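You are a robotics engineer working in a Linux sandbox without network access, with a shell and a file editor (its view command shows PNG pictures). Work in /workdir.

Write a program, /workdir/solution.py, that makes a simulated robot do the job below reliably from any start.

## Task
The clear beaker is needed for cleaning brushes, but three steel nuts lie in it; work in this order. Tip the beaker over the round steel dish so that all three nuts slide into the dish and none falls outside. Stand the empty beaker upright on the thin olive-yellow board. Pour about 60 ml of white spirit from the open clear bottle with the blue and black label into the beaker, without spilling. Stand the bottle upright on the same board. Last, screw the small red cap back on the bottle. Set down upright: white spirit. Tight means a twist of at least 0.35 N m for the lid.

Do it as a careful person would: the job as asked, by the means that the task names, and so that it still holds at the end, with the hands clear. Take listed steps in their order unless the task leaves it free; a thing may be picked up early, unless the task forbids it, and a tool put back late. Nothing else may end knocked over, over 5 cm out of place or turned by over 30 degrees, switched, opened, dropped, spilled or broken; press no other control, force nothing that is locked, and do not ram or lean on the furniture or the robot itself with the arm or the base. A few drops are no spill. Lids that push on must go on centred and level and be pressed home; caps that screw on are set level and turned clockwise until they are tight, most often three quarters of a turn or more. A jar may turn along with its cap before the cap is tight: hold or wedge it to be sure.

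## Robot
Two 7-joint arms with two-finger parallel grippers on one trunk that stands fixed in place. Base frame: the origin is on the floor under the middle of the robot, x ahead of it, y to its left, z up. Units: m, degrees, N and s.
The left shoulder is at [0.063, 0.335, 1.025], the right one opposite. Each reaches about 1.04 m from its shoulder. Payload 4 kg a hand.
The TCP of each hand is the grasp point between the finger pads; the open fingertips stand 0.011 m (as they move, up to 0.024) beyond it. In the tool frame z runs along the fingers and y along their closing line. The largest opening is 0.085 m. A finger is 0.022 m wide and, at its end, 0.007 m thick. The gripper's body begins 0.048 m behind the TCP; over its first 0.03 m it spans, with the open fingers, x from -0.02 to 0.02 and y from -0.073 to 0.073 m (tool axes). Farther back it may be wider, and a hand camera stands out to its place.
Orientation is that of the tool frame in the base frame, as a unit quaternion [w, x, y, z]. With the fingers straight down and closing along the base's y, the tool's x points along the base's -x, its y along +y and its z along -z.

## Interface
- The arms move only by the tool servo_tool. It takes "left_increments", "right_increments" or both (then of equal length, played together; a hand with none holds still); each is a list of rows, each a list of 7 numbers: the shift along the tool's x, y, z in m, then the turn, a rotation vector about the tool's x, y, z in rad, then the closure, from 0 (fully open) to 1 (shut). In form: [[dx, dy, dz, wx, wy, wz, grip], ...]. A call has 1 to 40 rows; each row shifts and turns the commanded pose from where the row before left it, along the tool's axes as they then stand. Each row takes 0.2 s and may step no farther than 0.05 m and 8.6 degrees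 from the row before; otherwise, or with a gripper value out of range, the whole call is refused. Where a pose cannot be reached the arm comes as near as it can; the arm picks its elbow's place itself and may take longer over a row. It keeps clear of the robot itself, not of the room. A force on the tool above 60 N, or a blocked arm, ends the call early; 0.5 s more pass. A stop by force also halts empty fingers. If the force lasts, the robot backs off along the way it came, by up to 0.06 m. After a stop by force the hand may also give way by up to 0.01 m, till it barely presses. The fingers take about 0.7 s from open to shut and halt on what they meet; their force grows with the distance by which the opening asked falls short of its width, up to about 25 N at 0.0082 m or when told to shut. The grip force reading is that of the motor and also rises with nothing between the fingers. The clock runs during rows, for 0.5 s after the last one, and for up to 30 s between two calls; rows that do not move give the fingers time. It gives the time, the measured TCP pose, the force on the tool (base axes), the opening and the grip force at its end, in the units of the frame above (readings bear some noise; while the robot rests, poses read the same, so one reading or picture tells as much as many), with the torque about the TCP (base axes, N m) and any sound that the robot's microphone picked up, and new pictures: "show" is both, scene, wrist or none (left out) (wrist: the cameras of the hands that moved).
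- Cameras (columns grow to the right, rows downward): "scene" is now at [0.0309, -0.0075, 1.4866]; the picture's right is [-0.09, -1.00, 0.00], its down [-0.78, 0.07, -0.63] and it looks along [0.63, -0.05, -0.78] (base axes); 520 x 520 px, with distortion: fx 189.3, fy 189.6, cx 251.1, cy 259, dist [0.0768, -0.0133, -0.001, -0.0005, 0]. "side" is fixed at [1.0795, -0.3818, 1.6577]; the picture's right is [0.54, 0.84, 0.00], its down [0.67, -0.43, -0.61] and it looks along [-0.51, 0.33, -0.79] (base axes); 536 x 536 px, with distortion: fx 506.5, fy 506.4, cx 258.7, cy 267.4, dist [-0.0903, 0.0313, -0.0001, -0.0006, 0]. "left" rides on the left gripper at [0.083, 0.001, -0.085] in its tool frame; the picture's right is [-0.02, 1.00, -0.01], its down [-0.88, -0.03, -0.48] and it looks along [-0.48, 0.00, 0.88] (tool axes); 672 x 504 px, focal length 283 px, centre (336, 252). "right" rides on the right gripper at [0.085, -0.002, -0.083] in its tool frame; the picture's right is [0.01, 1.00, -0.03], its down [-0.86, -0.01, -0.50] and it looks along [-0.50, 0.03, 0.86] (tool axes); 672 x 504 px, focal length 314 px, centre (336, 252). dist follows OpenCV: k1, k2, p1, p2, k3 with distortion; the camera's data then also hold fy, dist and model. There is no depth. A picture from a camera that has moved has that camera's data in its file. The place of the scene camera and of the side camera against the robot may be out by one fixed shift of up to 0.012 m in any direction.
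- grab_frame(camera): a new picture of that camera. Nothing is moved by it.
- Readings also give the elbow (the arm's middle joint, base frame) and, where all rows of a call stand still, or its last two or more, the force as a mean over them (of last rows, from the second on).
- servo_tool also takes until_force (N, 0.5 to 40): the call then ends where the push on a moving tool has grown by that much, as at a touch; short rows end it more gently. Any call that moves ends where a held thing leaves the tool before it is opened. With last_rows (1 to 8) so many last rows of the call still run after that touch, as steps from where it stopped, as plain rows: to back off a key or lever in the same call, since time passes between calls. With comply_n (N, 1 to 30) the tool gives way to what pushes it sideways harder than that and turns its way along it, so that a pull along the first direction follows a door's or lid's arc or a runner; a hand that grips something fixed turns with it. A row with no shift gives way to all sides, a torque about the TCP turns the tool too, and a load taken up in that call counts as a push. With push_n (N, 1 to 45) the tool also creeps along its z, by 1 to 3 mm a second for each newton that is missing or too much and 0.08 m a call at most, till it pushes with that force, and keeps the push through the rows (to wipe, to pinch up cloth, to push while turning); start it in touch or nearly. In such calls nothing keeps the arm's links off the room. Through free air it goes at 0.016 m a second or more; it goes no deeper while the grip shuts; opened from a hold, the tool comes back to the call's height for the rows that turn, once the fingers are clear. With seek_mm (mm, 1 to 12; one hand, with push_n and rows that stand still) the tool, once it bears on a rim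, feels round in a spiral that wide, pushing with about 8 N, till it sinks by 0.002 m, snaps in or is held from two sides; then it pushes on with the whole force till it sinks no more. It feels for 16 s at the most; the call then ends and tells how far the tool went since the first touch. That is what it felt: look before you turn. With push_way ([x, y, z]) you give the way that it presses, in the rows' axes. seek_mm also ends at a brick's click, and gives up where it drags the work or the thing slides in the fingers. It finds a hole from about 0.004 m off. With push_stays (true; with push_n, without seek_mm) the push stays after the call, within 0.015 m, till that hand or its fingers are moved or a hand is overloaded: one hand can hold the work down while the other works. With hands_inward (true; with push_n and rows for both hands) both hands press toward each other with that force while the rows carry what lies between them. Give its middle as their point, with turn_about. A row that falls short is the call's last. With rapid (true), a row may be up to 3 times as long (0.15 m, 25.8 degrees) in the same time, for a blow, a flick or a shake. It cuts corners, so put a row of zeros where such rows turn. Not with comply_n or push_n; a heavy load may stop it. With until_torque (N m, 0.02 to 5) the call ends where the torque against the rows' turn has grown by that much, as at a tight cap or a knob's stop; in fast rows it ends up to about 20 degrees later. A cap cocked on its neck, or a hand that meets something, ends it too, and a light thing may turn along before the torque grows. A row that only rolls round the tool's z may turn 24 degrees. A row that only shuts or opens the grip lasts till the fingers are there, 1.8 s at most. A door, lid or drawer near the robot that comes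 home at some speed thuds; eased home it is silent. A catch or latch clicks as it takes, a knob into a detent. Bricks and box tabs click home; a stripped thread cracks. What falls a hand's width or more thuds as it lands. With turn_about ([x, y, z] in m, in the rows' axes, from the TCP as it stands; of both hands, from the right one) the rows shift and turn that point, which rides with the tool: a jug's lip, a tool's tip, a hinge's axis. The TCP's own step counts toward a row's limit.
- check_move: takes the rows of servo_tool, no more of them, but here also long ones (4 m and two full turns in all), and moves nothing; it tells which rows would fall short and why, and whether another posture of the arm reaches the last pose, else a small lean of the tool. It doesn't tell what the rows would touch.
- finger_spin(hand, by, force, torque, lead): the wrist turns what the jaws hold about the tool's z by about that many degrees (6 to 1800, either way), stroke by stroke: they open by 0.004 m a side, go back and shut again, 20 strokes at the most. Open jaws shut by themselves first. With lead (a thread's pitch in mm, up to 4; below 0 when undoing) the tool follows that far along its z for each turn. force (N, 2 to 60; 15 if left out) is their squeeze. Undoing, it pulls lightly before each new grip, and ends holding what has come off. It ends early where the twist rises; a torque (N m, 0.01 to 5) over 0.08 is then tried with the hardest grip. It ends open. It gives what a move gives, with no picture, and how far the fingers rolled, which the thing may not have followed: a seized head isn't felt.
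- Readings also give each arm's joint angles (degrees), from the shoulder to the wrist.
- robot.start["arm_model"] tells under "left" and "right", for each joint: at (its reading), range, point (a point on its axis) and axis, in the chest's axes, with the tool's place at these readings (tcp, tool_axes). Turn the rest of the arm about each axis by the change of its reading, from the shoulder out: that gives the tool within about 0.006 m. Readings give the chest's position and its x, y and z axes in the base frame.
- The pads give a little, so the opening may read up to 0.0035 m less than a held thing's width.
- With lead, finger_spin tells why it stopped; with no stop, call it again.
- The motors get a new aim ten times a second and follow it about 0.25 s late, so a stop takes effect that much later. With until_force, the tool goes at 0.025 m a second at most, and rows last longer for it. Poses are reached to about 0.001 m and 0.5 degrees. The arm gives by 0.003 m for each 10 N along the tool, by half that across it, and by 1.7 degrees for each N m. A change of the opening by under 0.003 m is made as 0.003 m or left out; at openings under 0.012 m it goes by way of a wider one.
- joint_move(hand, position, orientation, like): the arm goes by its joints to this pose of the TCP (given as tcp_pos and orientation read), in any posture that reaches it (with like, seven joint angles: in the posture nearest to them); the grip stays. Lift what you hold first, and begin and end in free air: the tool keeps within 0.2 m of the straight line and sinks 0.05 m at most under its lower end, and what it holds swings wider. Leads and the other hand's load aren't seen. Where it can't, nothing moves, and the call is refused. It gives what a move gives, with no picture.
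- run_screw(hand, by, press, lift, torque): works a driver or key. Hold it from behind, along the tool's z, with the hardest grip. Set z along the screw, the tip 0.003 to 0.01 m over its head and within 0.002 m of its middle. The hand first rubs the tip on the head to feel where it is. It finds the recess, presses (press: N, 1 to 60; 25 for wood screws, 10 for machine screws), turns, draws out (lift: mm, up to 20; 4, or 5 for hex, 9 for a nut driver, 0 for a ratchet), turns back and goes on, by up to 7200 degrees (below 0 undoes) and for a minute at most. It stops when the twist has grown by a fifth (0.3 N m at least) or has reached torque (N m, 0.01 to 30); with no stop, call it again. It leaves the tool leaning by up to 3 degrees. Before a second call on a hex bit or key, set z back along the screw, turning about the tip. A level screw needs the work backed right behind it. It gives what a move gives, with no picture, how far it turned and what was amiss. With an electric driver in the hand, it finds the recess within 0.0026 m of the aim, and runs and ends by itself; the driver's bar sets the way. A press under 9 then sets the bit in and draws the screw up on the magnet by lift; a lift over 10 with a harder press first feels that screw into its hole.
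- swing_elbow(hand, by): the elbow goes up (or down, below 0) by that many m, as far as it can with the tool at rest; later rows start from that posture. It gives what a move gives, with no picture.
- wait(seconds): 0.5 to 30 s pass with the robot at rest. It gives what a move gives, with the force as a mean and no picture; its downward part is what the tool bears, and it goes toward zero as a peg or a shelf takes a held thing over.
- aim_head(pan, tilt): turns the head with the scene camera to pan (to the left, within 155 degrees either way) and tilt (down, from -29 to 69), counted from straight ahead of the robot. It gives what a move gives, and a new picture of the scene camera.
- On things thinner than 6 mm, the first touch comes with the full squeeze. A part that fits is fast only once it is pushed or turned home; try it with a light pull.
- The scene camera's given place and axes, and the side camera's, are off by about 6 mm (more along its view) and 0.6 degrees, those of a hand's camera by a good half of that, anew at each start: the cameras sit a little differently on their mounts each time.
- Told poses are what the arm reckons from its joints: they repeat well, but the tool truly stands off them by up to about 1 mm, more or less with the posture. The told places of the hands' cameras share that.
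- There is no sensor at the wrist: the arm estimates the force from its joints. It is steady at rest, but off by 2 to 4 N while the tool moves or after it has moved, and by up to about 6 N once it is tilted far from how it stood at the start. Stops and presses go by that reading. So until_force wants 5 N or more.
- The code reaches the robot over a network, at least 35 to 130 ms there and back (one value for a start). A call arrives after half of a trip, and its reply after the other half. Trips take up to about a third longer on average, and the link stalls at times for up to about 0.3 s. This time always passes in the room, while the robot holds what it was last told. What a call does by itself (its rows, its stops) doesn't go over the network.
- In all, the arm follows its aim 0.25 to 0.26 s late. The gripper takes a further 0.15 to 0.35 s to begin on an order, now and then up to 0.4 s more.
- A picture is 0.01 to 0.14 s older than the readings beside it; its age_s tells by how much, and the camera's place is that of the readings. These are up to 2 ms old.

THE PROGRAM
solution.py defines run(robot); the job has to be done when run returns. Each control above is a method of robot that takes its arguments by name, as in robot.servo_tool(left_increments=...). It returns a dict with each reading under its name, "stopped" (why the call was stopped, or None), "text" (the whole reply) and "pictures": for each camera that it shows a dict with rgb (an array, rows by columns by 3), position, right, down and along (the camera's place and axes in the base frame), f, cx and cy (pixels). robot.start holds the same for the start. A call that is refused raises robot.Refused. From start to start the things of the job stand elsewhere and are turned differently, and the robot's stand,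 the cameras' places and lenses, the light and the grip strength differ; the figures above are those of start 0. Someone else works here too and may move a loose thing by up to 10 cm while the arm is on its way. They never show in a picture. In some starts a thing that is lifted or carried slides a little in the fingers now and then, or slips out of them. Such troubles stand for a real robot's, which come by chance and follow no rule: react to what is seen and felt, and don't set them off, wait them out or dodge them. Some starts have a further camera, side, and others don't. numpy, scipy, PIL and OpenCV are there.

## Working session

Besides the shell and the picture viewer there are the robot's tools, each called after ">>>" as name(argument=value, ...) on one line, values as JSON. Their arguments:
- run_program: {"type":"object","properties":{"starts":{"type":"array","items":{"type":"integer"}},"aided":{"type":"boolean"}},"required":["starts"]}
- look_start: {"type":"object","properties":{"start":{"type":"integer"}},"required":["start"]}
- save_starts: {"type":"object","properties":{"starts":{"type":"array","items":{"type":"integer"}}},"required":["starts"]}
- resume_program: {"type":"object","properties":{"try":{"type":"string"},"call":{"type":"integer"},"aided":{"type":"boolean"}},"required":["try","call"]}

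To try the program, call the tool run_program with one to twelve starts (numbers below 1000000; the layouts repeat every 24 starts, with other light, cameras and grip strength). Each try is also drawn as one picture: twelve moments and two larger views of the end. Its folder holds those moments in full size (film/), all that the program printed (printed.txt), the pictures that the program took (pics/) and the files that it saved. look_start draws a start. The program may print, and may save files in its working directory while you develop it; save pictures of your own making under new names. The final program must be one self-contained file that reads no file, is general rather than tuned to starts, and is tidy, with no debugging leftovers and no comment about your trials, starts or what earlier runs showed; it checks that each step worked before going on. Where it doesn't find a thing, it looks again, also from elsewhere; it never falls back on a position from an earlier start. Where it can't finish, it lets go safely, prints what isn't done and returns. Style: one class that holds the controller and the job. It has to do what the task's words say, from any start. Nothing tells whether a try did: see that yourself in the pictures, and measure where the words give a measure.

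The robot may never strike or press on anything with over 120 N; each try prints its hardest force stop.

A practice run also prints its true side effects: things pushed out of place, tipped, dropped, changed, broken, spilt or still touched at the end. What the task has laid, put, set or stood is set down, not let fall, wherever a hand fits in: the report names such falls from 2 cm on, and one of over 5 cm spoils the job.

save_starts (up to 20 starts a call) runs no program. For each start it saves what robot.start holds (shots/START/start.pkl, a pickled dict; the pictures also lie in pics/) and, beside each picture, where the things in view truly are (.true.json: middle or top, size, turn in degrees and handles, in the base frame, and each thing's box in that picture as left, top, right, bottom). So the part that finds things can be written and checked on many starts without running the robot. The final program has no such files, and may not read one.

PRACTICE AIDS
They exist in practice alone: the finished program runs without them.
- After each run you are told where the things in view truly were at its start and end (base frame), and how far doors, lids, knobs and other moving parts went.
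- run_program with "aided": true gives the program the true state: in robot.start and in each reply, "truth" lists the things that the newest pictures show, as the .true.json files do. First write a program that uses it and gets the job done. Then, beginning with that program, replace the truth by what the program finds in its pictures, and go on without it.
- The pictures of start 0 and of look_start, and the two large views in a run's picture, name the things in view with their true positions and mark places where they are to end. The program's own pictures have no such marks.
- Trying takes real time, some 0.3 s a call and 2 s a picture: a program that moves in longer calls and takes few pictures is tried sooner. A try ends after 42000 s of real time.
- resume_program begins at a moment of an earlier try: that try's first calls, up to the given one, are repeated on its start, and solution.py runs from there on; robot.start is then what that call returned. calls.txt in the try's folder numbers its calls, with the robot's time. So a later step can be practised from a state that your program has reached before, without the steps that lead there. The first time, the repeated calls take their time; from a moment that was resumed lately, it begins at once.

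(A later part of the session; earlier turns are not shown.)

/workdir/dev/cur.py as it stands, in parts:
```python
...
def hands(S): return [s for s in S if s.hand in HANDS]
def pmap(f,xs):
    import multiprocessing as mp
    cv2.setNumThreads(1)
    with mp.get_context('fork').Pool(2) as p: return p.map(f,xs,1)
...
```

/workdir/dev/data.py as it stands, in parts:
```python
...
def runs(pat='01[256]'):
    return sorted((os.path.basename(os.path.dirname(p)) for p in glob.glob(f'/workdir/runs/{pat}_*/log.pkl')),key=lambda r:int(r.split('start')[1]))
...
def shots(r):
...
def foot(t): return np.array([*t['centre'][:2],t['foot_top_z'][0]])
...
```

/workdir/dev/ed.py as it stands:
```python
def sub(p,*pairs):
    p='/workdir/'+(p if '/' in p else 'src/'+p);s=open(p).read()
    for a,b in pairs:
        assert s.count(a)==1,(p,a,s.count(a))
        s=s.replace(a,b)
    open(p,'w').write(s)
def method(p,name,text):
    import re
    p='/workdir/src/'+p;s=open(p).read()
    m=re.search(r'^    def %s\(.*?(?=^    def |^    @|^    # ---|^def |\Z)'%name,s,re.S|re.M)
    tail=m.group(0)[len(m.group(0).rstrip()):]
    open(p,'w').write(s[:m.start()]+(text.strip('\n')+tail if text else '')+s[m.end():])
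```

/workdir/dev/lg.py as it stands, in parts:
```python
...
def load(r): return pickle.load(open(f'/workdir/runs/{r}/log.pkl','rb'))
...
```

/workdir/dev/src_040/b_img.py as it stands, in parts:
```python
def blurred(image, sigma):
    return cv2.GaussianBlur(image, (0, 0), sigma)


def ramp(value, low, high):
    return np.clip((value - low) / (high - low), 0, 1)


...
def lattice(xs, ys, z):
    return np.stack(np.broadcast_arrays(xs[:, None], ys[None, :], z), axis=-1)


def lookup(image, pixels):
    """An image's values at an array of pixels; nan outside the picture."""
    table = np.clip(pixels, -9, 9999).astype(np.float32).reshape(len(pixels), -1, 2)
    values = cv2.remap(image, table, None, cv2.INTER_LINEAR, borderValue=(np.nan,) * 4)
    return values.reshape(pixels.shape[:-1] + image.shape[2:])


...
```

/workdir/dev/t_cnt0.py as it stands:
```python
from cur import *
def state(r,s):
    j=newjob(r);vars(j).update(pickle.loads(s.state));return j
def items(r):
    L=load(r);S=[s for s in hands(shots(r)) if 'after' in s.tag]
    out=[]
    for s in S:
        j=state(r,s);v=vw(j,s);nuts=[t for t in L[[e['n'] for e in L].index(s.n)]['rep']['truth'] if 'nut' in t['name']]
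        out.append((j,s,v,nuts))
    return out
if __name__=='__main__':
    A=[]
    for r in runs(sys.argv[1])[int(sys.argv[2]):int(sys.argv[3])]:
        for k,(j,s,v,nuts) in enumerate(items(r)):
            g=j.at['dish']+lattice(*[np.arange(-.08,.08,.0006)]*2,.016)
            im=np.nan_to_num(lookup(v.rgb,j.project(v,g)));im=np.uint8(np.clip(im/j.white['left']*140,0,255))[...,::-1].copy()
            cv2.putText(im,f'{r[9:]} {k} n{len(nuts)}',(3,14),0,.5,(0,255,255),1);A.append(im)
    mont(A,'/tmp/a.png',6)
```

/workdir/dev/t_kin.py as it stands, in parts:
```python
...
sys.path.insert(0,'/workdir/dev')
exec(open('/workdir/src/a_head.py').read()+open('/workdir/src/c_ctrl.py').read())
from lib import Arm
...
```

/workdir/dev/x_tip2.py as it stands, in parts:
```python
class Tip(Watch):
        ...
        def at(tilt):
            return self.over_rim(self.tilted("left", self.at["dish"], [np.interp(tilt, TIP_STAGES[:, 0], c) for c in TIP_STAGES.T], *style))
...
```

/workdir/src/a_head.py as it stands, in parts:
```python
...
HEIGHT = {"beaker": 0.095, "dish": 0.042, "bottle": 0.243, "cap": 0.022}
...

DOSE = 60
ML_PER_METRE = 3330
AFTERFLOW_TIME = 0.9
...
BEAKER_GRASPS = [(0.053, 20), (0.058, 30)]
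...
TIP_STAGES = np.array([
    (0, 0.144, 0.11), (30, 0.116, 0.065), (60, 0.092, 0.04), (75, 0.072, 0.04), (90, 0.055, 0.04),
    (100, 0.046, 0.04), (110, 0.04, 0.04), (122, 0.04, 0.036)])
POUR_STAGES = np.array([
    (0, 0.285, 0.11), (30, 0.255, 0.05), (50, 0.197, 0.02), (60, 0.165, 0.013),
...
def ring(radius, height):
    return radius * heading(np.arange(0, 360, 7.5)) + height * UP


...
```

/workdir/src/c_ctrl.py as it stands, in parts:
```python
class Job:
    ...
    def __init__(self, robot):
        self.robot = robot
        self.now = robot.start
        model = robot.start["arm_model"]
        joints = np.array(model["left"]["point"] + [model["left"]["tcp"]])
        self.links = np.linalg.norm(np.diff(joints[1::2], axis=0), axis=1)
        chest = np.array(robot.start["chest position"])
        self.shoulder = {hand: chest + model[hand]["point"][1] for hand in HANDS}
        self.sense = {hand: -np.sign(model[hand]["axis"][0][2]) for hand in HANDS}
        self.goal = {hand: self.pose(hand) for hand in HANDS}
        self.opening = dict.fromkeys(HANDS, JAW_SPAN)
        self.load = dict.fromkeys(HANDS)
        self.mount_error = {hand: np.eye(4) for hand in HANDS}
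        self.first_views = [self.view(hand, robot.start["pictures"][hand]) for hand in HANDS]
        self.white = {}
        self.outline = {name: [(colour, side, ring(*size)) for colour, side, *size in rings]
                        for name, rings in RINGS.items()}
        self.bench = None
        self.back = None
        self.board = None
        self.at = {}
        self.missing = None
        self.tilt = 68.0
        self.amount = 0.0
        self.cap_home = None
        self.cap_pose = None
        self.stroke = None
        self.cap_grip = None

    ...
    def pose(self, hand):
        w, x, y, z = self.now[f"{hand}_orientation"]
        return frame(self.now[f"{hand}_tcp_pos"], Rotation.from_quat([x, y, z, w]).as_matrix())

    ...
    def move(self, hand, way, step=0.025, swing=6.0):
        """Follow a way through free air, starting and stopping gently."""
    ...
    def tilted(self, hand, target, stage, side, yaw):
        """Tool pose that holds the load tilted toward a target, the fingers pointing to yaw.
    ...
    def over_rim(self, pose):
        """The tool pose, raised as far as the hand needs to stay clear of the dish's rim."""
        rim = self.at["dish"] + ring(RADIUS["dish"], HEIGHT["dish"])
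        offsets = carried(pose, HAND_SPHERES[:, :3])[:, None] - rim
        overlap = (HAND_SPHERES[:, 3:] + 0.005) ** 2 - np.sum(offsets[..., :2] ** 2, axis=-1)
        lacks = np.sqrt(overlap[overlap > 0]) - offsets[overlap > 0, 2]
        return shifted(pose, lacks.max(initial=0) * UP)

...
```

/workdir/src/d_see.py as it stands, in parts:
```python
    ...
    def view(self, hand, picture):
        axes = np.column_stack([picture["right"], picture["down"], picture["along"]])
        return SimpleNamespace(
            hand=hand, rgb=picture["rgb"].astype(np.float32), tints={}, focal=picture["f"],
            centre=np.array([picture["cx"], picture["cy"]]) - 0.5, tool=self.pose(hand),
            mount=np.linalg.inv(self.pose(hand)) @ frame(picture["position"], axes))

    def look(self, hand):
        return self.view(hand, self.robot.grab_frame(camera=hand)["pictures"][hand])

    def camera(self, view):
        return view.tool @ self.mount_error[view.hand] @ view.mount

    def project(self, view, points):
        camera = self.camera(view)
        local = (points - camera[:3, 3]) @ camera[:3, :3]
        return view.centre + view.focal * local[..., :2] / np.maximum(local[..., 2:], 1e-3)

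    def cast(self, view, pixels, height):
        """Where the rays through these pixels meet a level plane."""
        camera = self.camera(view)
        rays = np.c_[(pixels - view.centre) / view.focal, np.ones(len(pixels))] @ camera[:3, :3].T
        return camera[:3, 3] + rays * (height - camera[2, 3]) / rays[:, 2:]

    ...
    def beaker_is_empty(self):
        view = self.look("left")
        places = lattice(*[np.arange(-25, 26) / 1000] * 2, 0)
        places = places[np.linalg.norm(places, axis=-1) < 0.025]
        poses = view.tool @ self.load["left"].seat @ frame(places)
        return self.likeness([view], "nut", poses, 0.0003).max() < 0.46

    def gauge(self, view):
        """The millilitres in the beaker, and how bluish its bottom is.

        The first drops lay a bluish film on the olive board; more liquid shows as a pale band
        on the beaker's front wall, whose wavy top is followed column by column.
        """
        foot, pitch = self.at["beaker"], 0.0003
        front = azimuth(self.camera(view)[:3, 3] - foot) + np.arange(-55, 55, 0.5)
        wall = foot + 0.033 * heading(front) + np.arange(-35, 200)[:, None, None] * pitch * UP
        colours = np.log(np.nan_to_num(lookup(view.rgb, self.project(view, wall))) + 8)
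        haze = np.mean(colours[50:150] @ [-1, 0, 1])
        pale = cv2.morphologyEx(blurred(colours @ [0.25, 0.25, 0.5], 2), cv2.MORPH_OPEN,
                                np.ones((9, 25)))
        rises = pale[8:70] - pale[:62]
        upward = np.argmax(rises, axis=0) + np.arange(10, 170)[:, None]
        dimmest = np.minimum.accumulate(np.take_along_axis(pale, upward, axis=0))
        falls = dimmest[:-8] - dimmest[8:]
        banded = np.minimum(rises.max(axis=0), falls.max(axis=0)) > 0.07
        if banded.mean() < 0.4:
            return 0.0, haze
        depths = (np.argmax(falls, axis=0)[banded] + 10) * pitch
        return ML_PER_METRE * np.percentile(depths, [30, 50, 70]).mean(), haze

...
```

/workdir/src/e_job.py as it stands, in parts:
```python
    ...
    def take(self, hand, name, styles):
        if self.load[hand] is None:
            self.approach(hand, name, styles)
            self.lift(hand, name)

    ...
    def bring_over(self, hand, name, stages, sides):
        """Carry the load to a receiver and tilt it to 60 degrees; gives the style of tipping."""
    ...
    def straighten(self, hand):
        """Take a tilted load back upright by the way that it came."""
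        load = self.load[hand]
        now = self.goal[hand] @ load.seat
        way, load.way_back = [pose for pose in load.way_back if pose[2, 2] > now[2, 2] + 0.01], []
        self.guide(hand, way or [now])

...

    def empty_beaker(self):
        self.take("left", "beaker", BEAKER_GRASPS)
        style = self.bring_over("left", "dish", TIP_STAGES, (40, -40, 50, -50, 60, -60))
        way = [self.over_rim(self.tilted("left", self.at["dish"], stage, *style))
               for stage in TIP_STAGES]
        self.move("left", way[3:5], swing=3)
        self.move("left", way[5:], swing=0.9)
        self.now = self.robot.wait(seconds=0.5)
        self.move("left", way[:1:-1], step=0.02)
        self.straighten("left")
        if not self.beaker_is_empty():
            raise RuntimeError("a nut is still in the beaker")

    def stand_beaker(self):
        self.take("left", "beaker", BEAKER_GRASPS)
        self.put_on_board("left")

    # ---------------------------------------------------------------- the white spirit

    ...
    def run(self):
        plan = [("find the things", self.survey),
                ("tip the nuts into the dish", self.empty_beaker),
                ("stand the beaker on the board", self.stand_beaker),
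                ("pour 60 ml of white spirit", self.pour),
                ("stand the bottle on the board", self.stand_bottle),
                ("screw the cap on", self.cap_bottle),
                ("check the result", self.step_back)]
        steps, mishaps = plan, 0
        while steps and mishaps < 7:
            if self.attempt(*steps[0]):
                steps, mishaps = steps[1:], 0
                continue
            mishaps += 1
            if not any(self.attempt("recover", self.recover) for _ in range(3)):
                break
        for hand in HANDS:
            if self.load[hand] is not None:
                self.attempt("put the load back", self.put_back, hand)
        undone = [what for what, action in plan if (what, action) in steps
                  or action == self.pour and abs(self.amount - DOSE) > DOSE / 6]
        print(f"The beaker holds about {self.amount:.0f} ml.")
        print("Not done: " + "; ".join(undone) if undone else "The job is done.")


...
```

View /tmp/a.png

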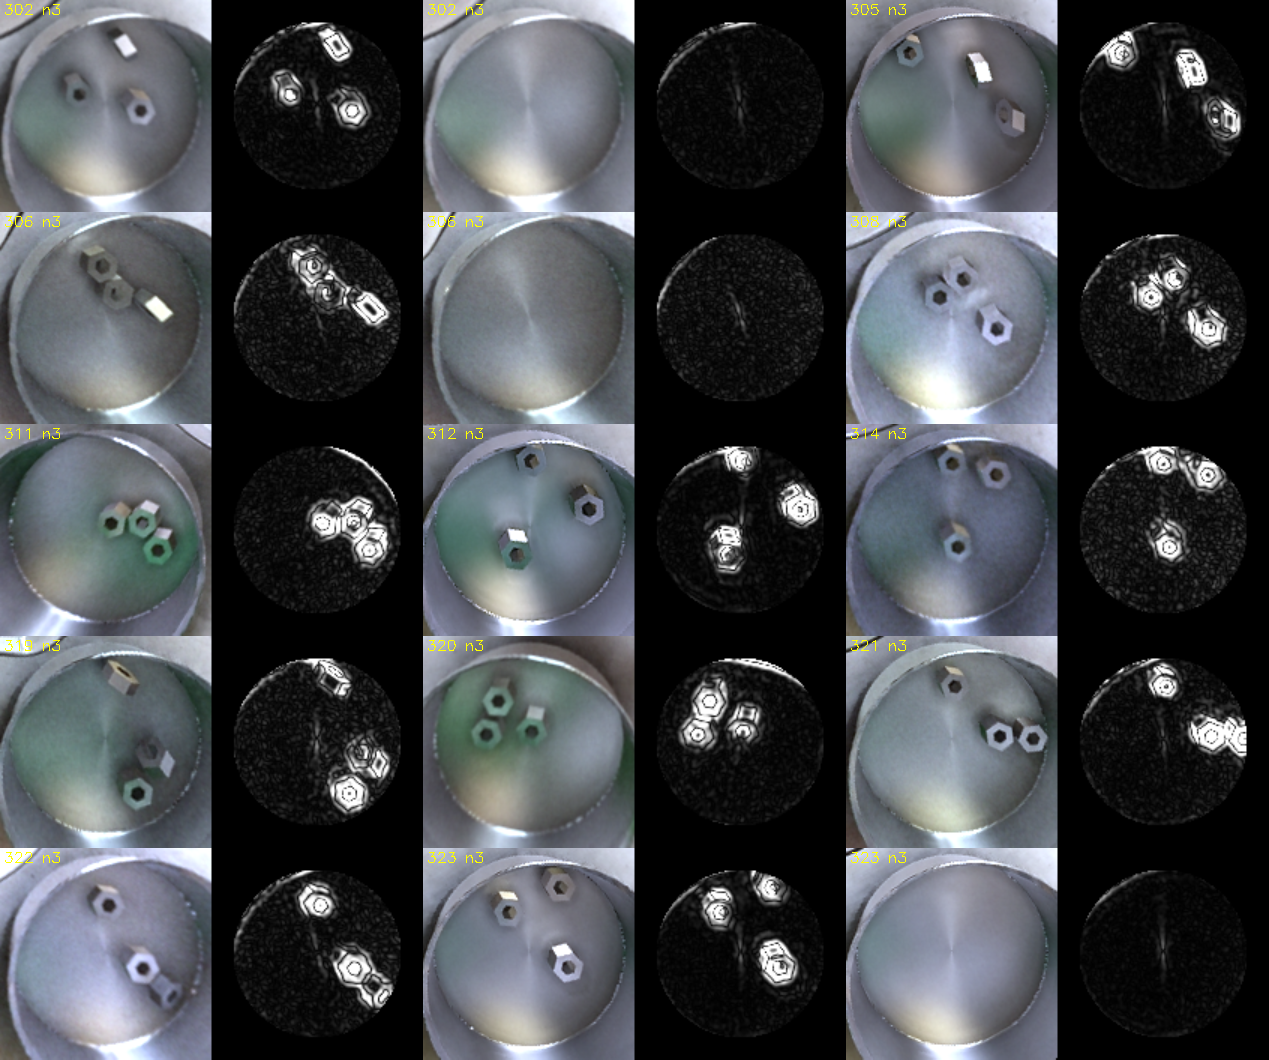

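```bash
cd /workdir/dev && cat > t_sl10.py <<'EOF'
from t_cnt0 import *
np.set_printoptions(precision=0,suppress=True,linewidth=200)
for r in runs('042')+runs('043'):
    L=load(r);C=[]
    for s in [s for s in hands(shots(r)) if ('check_load' in s.tag and 'empty_b' in s.tag or 'after' in s.tag) and s.hand=='left']:
        j=state(r,s);t=s.T.get('beaker')
        if t is None: continue
        j.now=s.now;C.append((s.now['clock'],(np.linalg.inv(j.pose('left'))@np.append(t['centre'],1))[:3]))
    print(r[:3],r[9:],[(round(a[0]-C[0][0]),round(b[0]-C[0][0]),round(np.linalg.norm(a[1]-b[1])*1e3)) for a,b in zip(C,C[1:]) if np.linalg.norm(a[1]-b[1])>.003],end='; ')
EOF
python3 t_sl10.py; echo; cat > t_cnt3.py <<'EOF'
from t_cnt0 import *
np.set_printoptions(precision=2,suppress=True,linewidth=200)
def peaks(j,v,foot,n=5,thr=.035,sig=4,rad=15):
    floor=lattice(*[np.arange(-70,71)/1000]*2,.015)
    im=np.log(np.nan_to_num(lookup(v.rgb/j.white['left'],j.project(v,foot+floor)))+.1)
    e=np.linalg.norm(blurred(im,.9)-blurred(im,1.8),axis=-1)
    over=j.cast(v,j.project(v,foot+floor).reshape(-1,2),foot[2]+HEIGHT['dish']).reshape(floor.shape)-foot
    inside=(np.linalg.norm(floor[...,:2],axis=-1)<.058)&(np.linalg.norm(over[...,:2],axis=-1)<.069)
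    m=np.minimum(e/ .06,1)*inside
    out=[];P=[]
    for _ in range(n):
        d=blurred(m,sig);k=np.unravel_index(d.argmax(),d.shape);out.append(d[k]);P.append(k)
        m=m*(np.linalg.norm(floor-floor[k],axis=-1)>rad/1000)
    return np.array(out),P
if __name__=='__main__':
  for r in runs('043'):
    I=items(r);print(r[9:],*[peaks(j,v,j.at['dish'],rad=rad)[0] for rad in (13,15) for j,s,v,nuts in (I[0],I[3])])
EOF
python3 t_cnt3.py
```

```text
042 300 []; 042 301 []; 042 303 []; 042 304 []; 042 307 []; 042 309 []; 042 313 []; 042 315 []; 042 316 []; 042 317 []; 042 318 []; 042 321 []; 043 302 []; 043 305 [(69, 97, 6)]; 043 306 [(26, 48, 4), (48, 70, 4), (96, 101, 4)]; 043 308 []; 043 311 []; 043 312 []; 043 314 []; 043 319 []; 043 320 [(55, 77, 14)]; 043 321 [(69, 96, 7), (96, 101, 6)]; 043 322 []; 043 323 [(0, 2, 4), (47, 69, 10)]; 
302 [0.41 0.36 0.32 0.29 0.29] [0.92 0.89 0.88 0.43 0.39] [0.41 0.36 0.3  0.29 0.27] [0.92 0.89 0.88 0.43 0.35]
305 [0.37 0.33 0.31 0.27 0.25] [0.95 0.85 0.8  0.54 0.37] [0.37 0.33 0.3  0.27 0.25] [0.95 0.85 0.8  0.45 0.35]
306 [0.39 0.39 0.33 0.31 0.28] [0.89 0.87 0.77 0.51 0.51] [0.39 0.39 0.33 0.31 0.27] [0.89 0.87 0.73 0.4  0.39]
308 [0.94 0.93 0.84 0.61 0.38] [0.94 0.92 0.83 0.59 0.36] [0.94 0.93 0.81 0.51 0.34] [0.94 0.92 0.8  0.5  0.35]
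311 [0.95 0.93 0.87 0.5  0.46] [0.95 0.93 0.87 0.53 0.46] [0.95 0.93 0.86 0.46 0.37] [0.95 0.93 0.87 0.46 0.4 ]
312 [0.96 0.92 0.79 0.72 0.41] [0.96 0.93 0.8  0.68 0.39] [0.96 0.92 0.79 0.63 0.37] [0.96 0.93 0.8  0.61 0.34]
314 [0.94 0.93 0.86 0.59 0.46] [0.93 0.92 0.87 0.54 0.49] [0.94 0.93 0.86 0.51 0.46] [0.93 0.92 0.87 0.49 0.45]
319 [0.97 0.87 0.82 0.6  0.5 ] [0.96 0.89 0.8  0.65 0.49] [0.97 0.87 0.82 0.54 0.49] [0.96 0.89 0.8  0.58 0.46]
320 [0.95 0.88 0.86 0.57 0.45] [0.95 0.88 0.86 0.61 0.5 ] [0.95 0.88 0.82 0.49 0.45] [0.95 0.86 0.84 0.54 0.5 ]
321 [0.97 0.89 0.84 0.62 0.4 ] [0.97 0.91 0.9  0.46 0.46] [0.97 0.89 0.78 0.51 0.4 ] [0.97 0.91 0.85 0.45 0.38]
322 [0.94 0.92 0.88 0.49 0.45] [0.96 0.92 0.85 0.43 0.42] [0.94 0.92 0.88 0.49 0.35] [0.96 0.92 0.85 0.43 0.34]
323 [0.37 0.31 0.29 0.28 0.22] [0.93 0.91 0.89 0.69 0.34] [0.37 0.31 0.29 0.28 0.22] [0.93 0.91 0.89 0.57 0.33]
```

```bash
cd /workdir/dev && cat > t_cnt4.py <<'EOF'
from t_cnt0 import *
np.set_printoptions(precision=2,suppress=True,linewidth=200)
def peaks(j,v,foot,s1,lo,hi,sig,rad,r0=.06,n=4):
    rgb=np.log(v.rgb/j.white['left']+.1)
    m=ramp(np.linalg.norm(blurred(rgb,s1)-blurred(rgb,2*s1),axis=-1),lo,hi)
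    for size in ((r0,.015),(.07,.042)):
        m*=cv2.fillConvexPoly(np.zeros_like(m),np.int32(j.project(v,foot+ring(*size)).round()),1)
    sc=v.focal/np.linalg.norm(foot-j.camera(v)[:3,3])
    out=[]
    for _ in range(n):
        _,d,_,k=cv2.minMaxLoc(blurred(m,sig*sc));out.append(d)
        cv2.circle(m,k,round(rad*sc),0,-1)
    return np.array(out)
if __name__=='__main__':
    D=[]
    for r in runs('043'):
        for j,s,v,nuts in items(r): D.append((r,j,v,sum(np.linalg.norm((t['centre']-j.at['dish'])[:2])<.07 for t in nuts)))
    N=np.array([d[3] for d in D]);R=[]
    def one(p):
        P=np.array([peaks(j,v,j.at['dish'],p[0],*p[1],*p[2:]) for r,j,v,n in D])
        a,b=P[N==3,2],P[N==3,3]
        return ((a.mean()-b.mean())/(a.std()+b.std()),p,a.min(),a.mean(),b.mean(),b.max(),P[N==0,0].max())
    R=pmap(one,list(product((.7,1,1.4),((0,.06),(.015,.04),(.02,.06),(.02,.1)),(.003,.004,.0055),(.012,.014,.016))))
    for x in sorted(R,key=lambda x:-x[0])[:10]: print(round(x[0],2),x[1],np.array(x[2:]))
EOF
python3 t_cnt4.py
```

```text
3.57 (1, (0.015, 0.04), 0.0055, 0.014) [0.64 0.78 0.44 0.54 0.43]
3.39 (1, (0, 0.06), 0.0055, 0.014) [0.59 0.77 0.46 0.54 0.46]
3.29 (1, (0.015, 0.04), 0.004, 0.014) [0.7  0.89 0.57 0.68 0.56]
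3.11 (1, (0.015, 0.04), 0.004, 0.016) [0.64 0.88 0.56 0.66 0.56]
3.07 (1, (0.02, 0.06), 0.0055, 0.014) [0.5  0.71 0.38 0.47 0.39]
3.05 (0.7, (0, 0.06), 0.004, 0.014) [0.65 0.82 0.5  0.59 0.51]
3.05 (1, (0.015, 0.04), 0.0055, 0.016) [0.57 0.75 0.43 0.51 0.43]
3.01 (0.7, (0, 0.06), 0.0055, 0.012) [0.58 0.73 0.43 0.58 0.41]
3.0 (1, (0, 0.06), 0.0055, 0.012) [0.64 0.79 0.49 0.66 0.46]
2.99 (0.7, (0, 0.06), 0.0055, 0.014) [0.54 0.71 0.4  0.55 0.41]
```

```bash
cd /workdir/dev && cat > t_cnt5.py <<'EOF'
from t_cnt0 import *
np.set_printoptions(precision=2,suppress=True,linewidth=200)
def peaks(j,v,foot,s1,lo,hi,sig,rad,r0,r1,n=4):
    rgb=np.log(v.rgb/j.white['left']+.1)
    m=ramp(np.linalg.norm(blurred(rgb,s1)-blurred(rgb,2*s1),axis=-1),lo,hi)
    for size in ((r0,.015),(r1,.042)):
        m*=cv2.fillConvexPoly(np.zeros_like(m),np.int32(j.project(v,foot+ring(*size)).round()),1)
    sc=v.focal/np.linalg.norm(foot-j.camera(v)[:3,3])
    out=[]
    for _ in range(n):
        _,d,_,k=cv2.minMaxLoc(blurred(m,sig*sc));out.append(d)
        cv2.circle(m,k,round(rad*sc),0,-1)
    return np.array(out)
if __name__=='__main__':
    D=[]
    for r in runs('043'):
        for j,s,v,nuts in items(r): D.append((r,j,v,sum(np.linalg.norm((t['centre']-j.at['dish'])[:2])<.07 for t in nuts)))
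    N=np.array([d[3] for d in D]);R=[]
    def one(p):
        P=np.array([peaks(j,v,j.at['dish'],p[0],*p[1],*p[2:]) for r,j,v,n in D])
        a,b=P[N==3,2],P[N==3,3]
        return ((a.mean()-b.mean())/(a.std()+b.std()),p,a.min(),a.mean(),b.mean(),b.max(),P[N==0,0].max())
    R=pmap(one,list(product((.7,.85,1),((.015,.04),(.02,.035),(.025,.045)),(.0045,.006),(.013,.014),(.057,.061),(.065,.067))))
    for x in sorted(R,key=lambda x:-x[0])[:8]: print(round(x[0],2),x[1],np.array(x[2:]))
EOF
python3 t_cnt5.py
```

```text
3.04 (1, (0.015, 0.04), 0.0045, 0.014, 0.057, 0.067) [0.69 0.83 0.43 0.6  0.35]
2.98 (1, (0.025, 0.045), 0.0045, 0.014, 0.057, 0.067) [0.58 0.79 0.38 0.56 0.28]
2.97 (1, (0.02, 0.035), 0.0045, 0.014, 0.057, 0.067) [0.69 0.83 0.43 0.6  0.34]
2.84 (1, (0.015, 0.04), 0.0045, 0.014, 0.061, 0.067) [0.69 0.84 0.56 0.63 0.55]
2.81 (1, (0.02, 0.035), 0.0045, 0.014, 0.061, 0.067) [0.69 0.84 0.55 0.62 0.54]
2.76 (0.7, (0.025, 0.045), 0.0045, 0.014, 0.057, 0.067) [0.57 0.71 0.3  0.58 0.21]
2.73 (1, (0.015, 0.04), 0.0045, 0.013, 0.061, 0.067) [0.7  0.84 0.56 0.67 0.55]
2.73 (1, (0.025, 0.045), 0.006, 0.014, 0.057, 0.067) [0.5  0.64 0.28 0.49 0.21]
```

```bash
cd /workdir/dev && cat > /tmp/e.py <<'EOF'
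import sys;sys.path.insert(0,'/workdir/dev')
from ed import *
sub('a_head.py',("DOSE = 60\n","NUTS = 3\nDOSE = 60\n"),
 ("POUR_STAGES = np.array([","COUNTING_STAGE = (24, 0.14, 0.15)\nPOUR_STAGES = np.array(["))
sub('c_ctrl.py',("        self.tilt = 68.0\n","        self.nuts = 0\n        self.tilt = 68.0\n"))
sub('d_see.py',("    def gauge(self, view):",'''    def count_nuts(self, view):
        """The nuts in the dish: each shows as a round patch of edges on its smooth floor."""
        foot, rgb = self.at["dish"], np.log(view.rgb / self.white[view.hand] + 0.1)
        edges = ramp(np.linalg.norm(blurred(rgb, 1) - blurred(rgb, 2), axis=-1), 0.015, 0.04)
        for circle in (ring(0.059, 0.015), ring(0.069, HEIGHT["dish"])):
            outline = np.int32(self.project(view, foot + circle).round())
            edges *= cv2.fillConvexPoly(np.zeros_like(edges), outline, 1)
        size = 0.014 * view.focal / np.linalg.norm(foot - self.camera(view)[:3, 3])
        for count in range(NUTS):
            _, density, _, pixel = cv2.minMaxLoc(blurred(edges, 0.4 * size))
            if density < 0.56:
                return count
            cv2.circle(edges, pixel, round(size), 0, cv2.FILLED)
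        return NUTS

    def gauge(self, view):'''))
method('e_job.py','empty_beaker','''
    def empty_beaker(self):
        self.take("left", "beaker", BEAKER_GRASPS)
        side, yaw = self.bring_over("left", "dish", TIP_STAGES, (40, -40, 50, -50, 60, -60))
        dish = self.at["dish"]
        way = [self.over_rim(self.tilted("left", dish, stage, side, yaw)) for stage in TIP_STAGES]
        self.move("left", way[3:5], swing=3)
        self.move("left", way[5:], swing=0.9)
        self.now = self.robot.wait(seconds=0.5)
        self.move("left", way[:0:-1], step=0.02)
        for aside in (0, side / 2):
            if self.nuts < NUTS:
                self.move("left", [self.tilted("left", dish, COUNTING_STAGE, aside, yaw)])
                self.nuts = max(self.nuts, self.count_nuts(self.look("left")))
        self.straighten("left")
        if not self.beaker_is_empty():
            raise RuntimeError("a nut is still in the beaker")
''')
sub('e_job.py',('''        undone = [what for what, action in plan if (what, action) in steps
                  or action == self.pour and abs(self.amount - DOSE) > DOSE / 6]
        print(f"The beaker holds about {self.amount:.0f} ml.")
''','''        amiss = {self.empty_beaker: self.nuts < NUTS, self.pour: abs(self.amount - DOSE) > DOSE / 6}
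        undone = [what for what, action in plan if (what, action) in steps or amiss.get(action)]
        print(f"Seen: {self.nuts} nuts in the dish, about {self.amount:.0f} ml in the beaker.")
'''))
EOF
python3 /tmp/e.py && cat > t_cnt6.py <<'EOF'
from t_cnt0 import *
import collections
C=collections.Counter()
for r in runs('043'):
    for j,s,v,nuts in items(r):
        ins=[t['centre'] for t in nuts if np.linalg.norm((t['centre']-j.at['dish'])[:2])<.07]
        C[len(ins),j.count_nuts(v)]+=1
        for k,c in enumerate(ins):
            if min(np.linalg.norm(np.subtract(c,o)) for i,o in enumerate(ins) if i!=k)>.032 and np.linalg.norm((c-j.at['dish'])[:2])<.04:
                m=cv2.circle(np.zeros(v.rgb.shape[:2],np.uint8),np.int32(j.project(v,np.array(c)).round()),int(.018*v.focal/.3),1,-1)
                w=NS(**vars(v));f=cv2.inpaint(np.uint8(v.rgb),m,7,cv2.INPAINT_NS).astype(np.float32);w.rgb=np.where(m[...,None]>0,blurred(f,2),f)
                C['2 (one painted out)',j.count_nuts(w)]+=1
print(C)
EOF
python3 t_cnt6.py; cd ..; dev/build.sh; awk 'length>100' solution.py; python3 -m pyflakes solution.py 2>&1 | head; wc -l solution.py
```

```text
Counter({(3, 3): 42, ('2 (one painted out)', 2): 32, (0, 0): 6})
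python3.13: No module named pyflakes
1389 solution.py
```

```bash
cd /workdir && cp solution.py dev/final_044.py && cp -r src dev/src_044 && tail -32 solution.py
```

```text
        except (LookupError, RuntimeError, ValueError, self.robot.Refused) as trouble:
            print(f"Could not {what}: {trouble}")
            return False
        return True

    def run(self):
        plan = [("find the things", self.survey),
                ("tip the nuts into the dish", self.empty_beaker),
                ("stand the beaker on the board", self.stand_beaker),
                ("pour 60 ml of white spirit", self.pour),
                ("stand the bottle on the board", self.stand_bottle),
                ("screw the cap on", self.cap_bottle),
                ("check the result", self.step_back)]
        steps, mishaps = plan, 0
        while steps and mishaps < 7:
            if self.attempt(*steps[0]):
                steps, mishaps = steps[1:], 0
                continue
            mishaps += 1
            if not any(self.attempt("recover", self.recover) for _ in range(3)):
                break
        for hand in HANDS:
            if self.load[hand] is not None:
                self.attempt("put the load back", self.put_back, hand)
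        amiss = {self.empty_beaker: self.nuts < NUTS, self.pour: abs(self.amount - DOSE) > DOSE / 6}
        undone = [what for what, action in plan if (what, action) in steps or amiss.get(action)]
        print(f"Seen: {self.nuts} nuts in the dish, about {self.amount:.0f} ml in the beaker.")
        print("Not done: " + "; ".join(undone) if undone else "The job is done.")


def run(robot):
    Job(robot).run()
```

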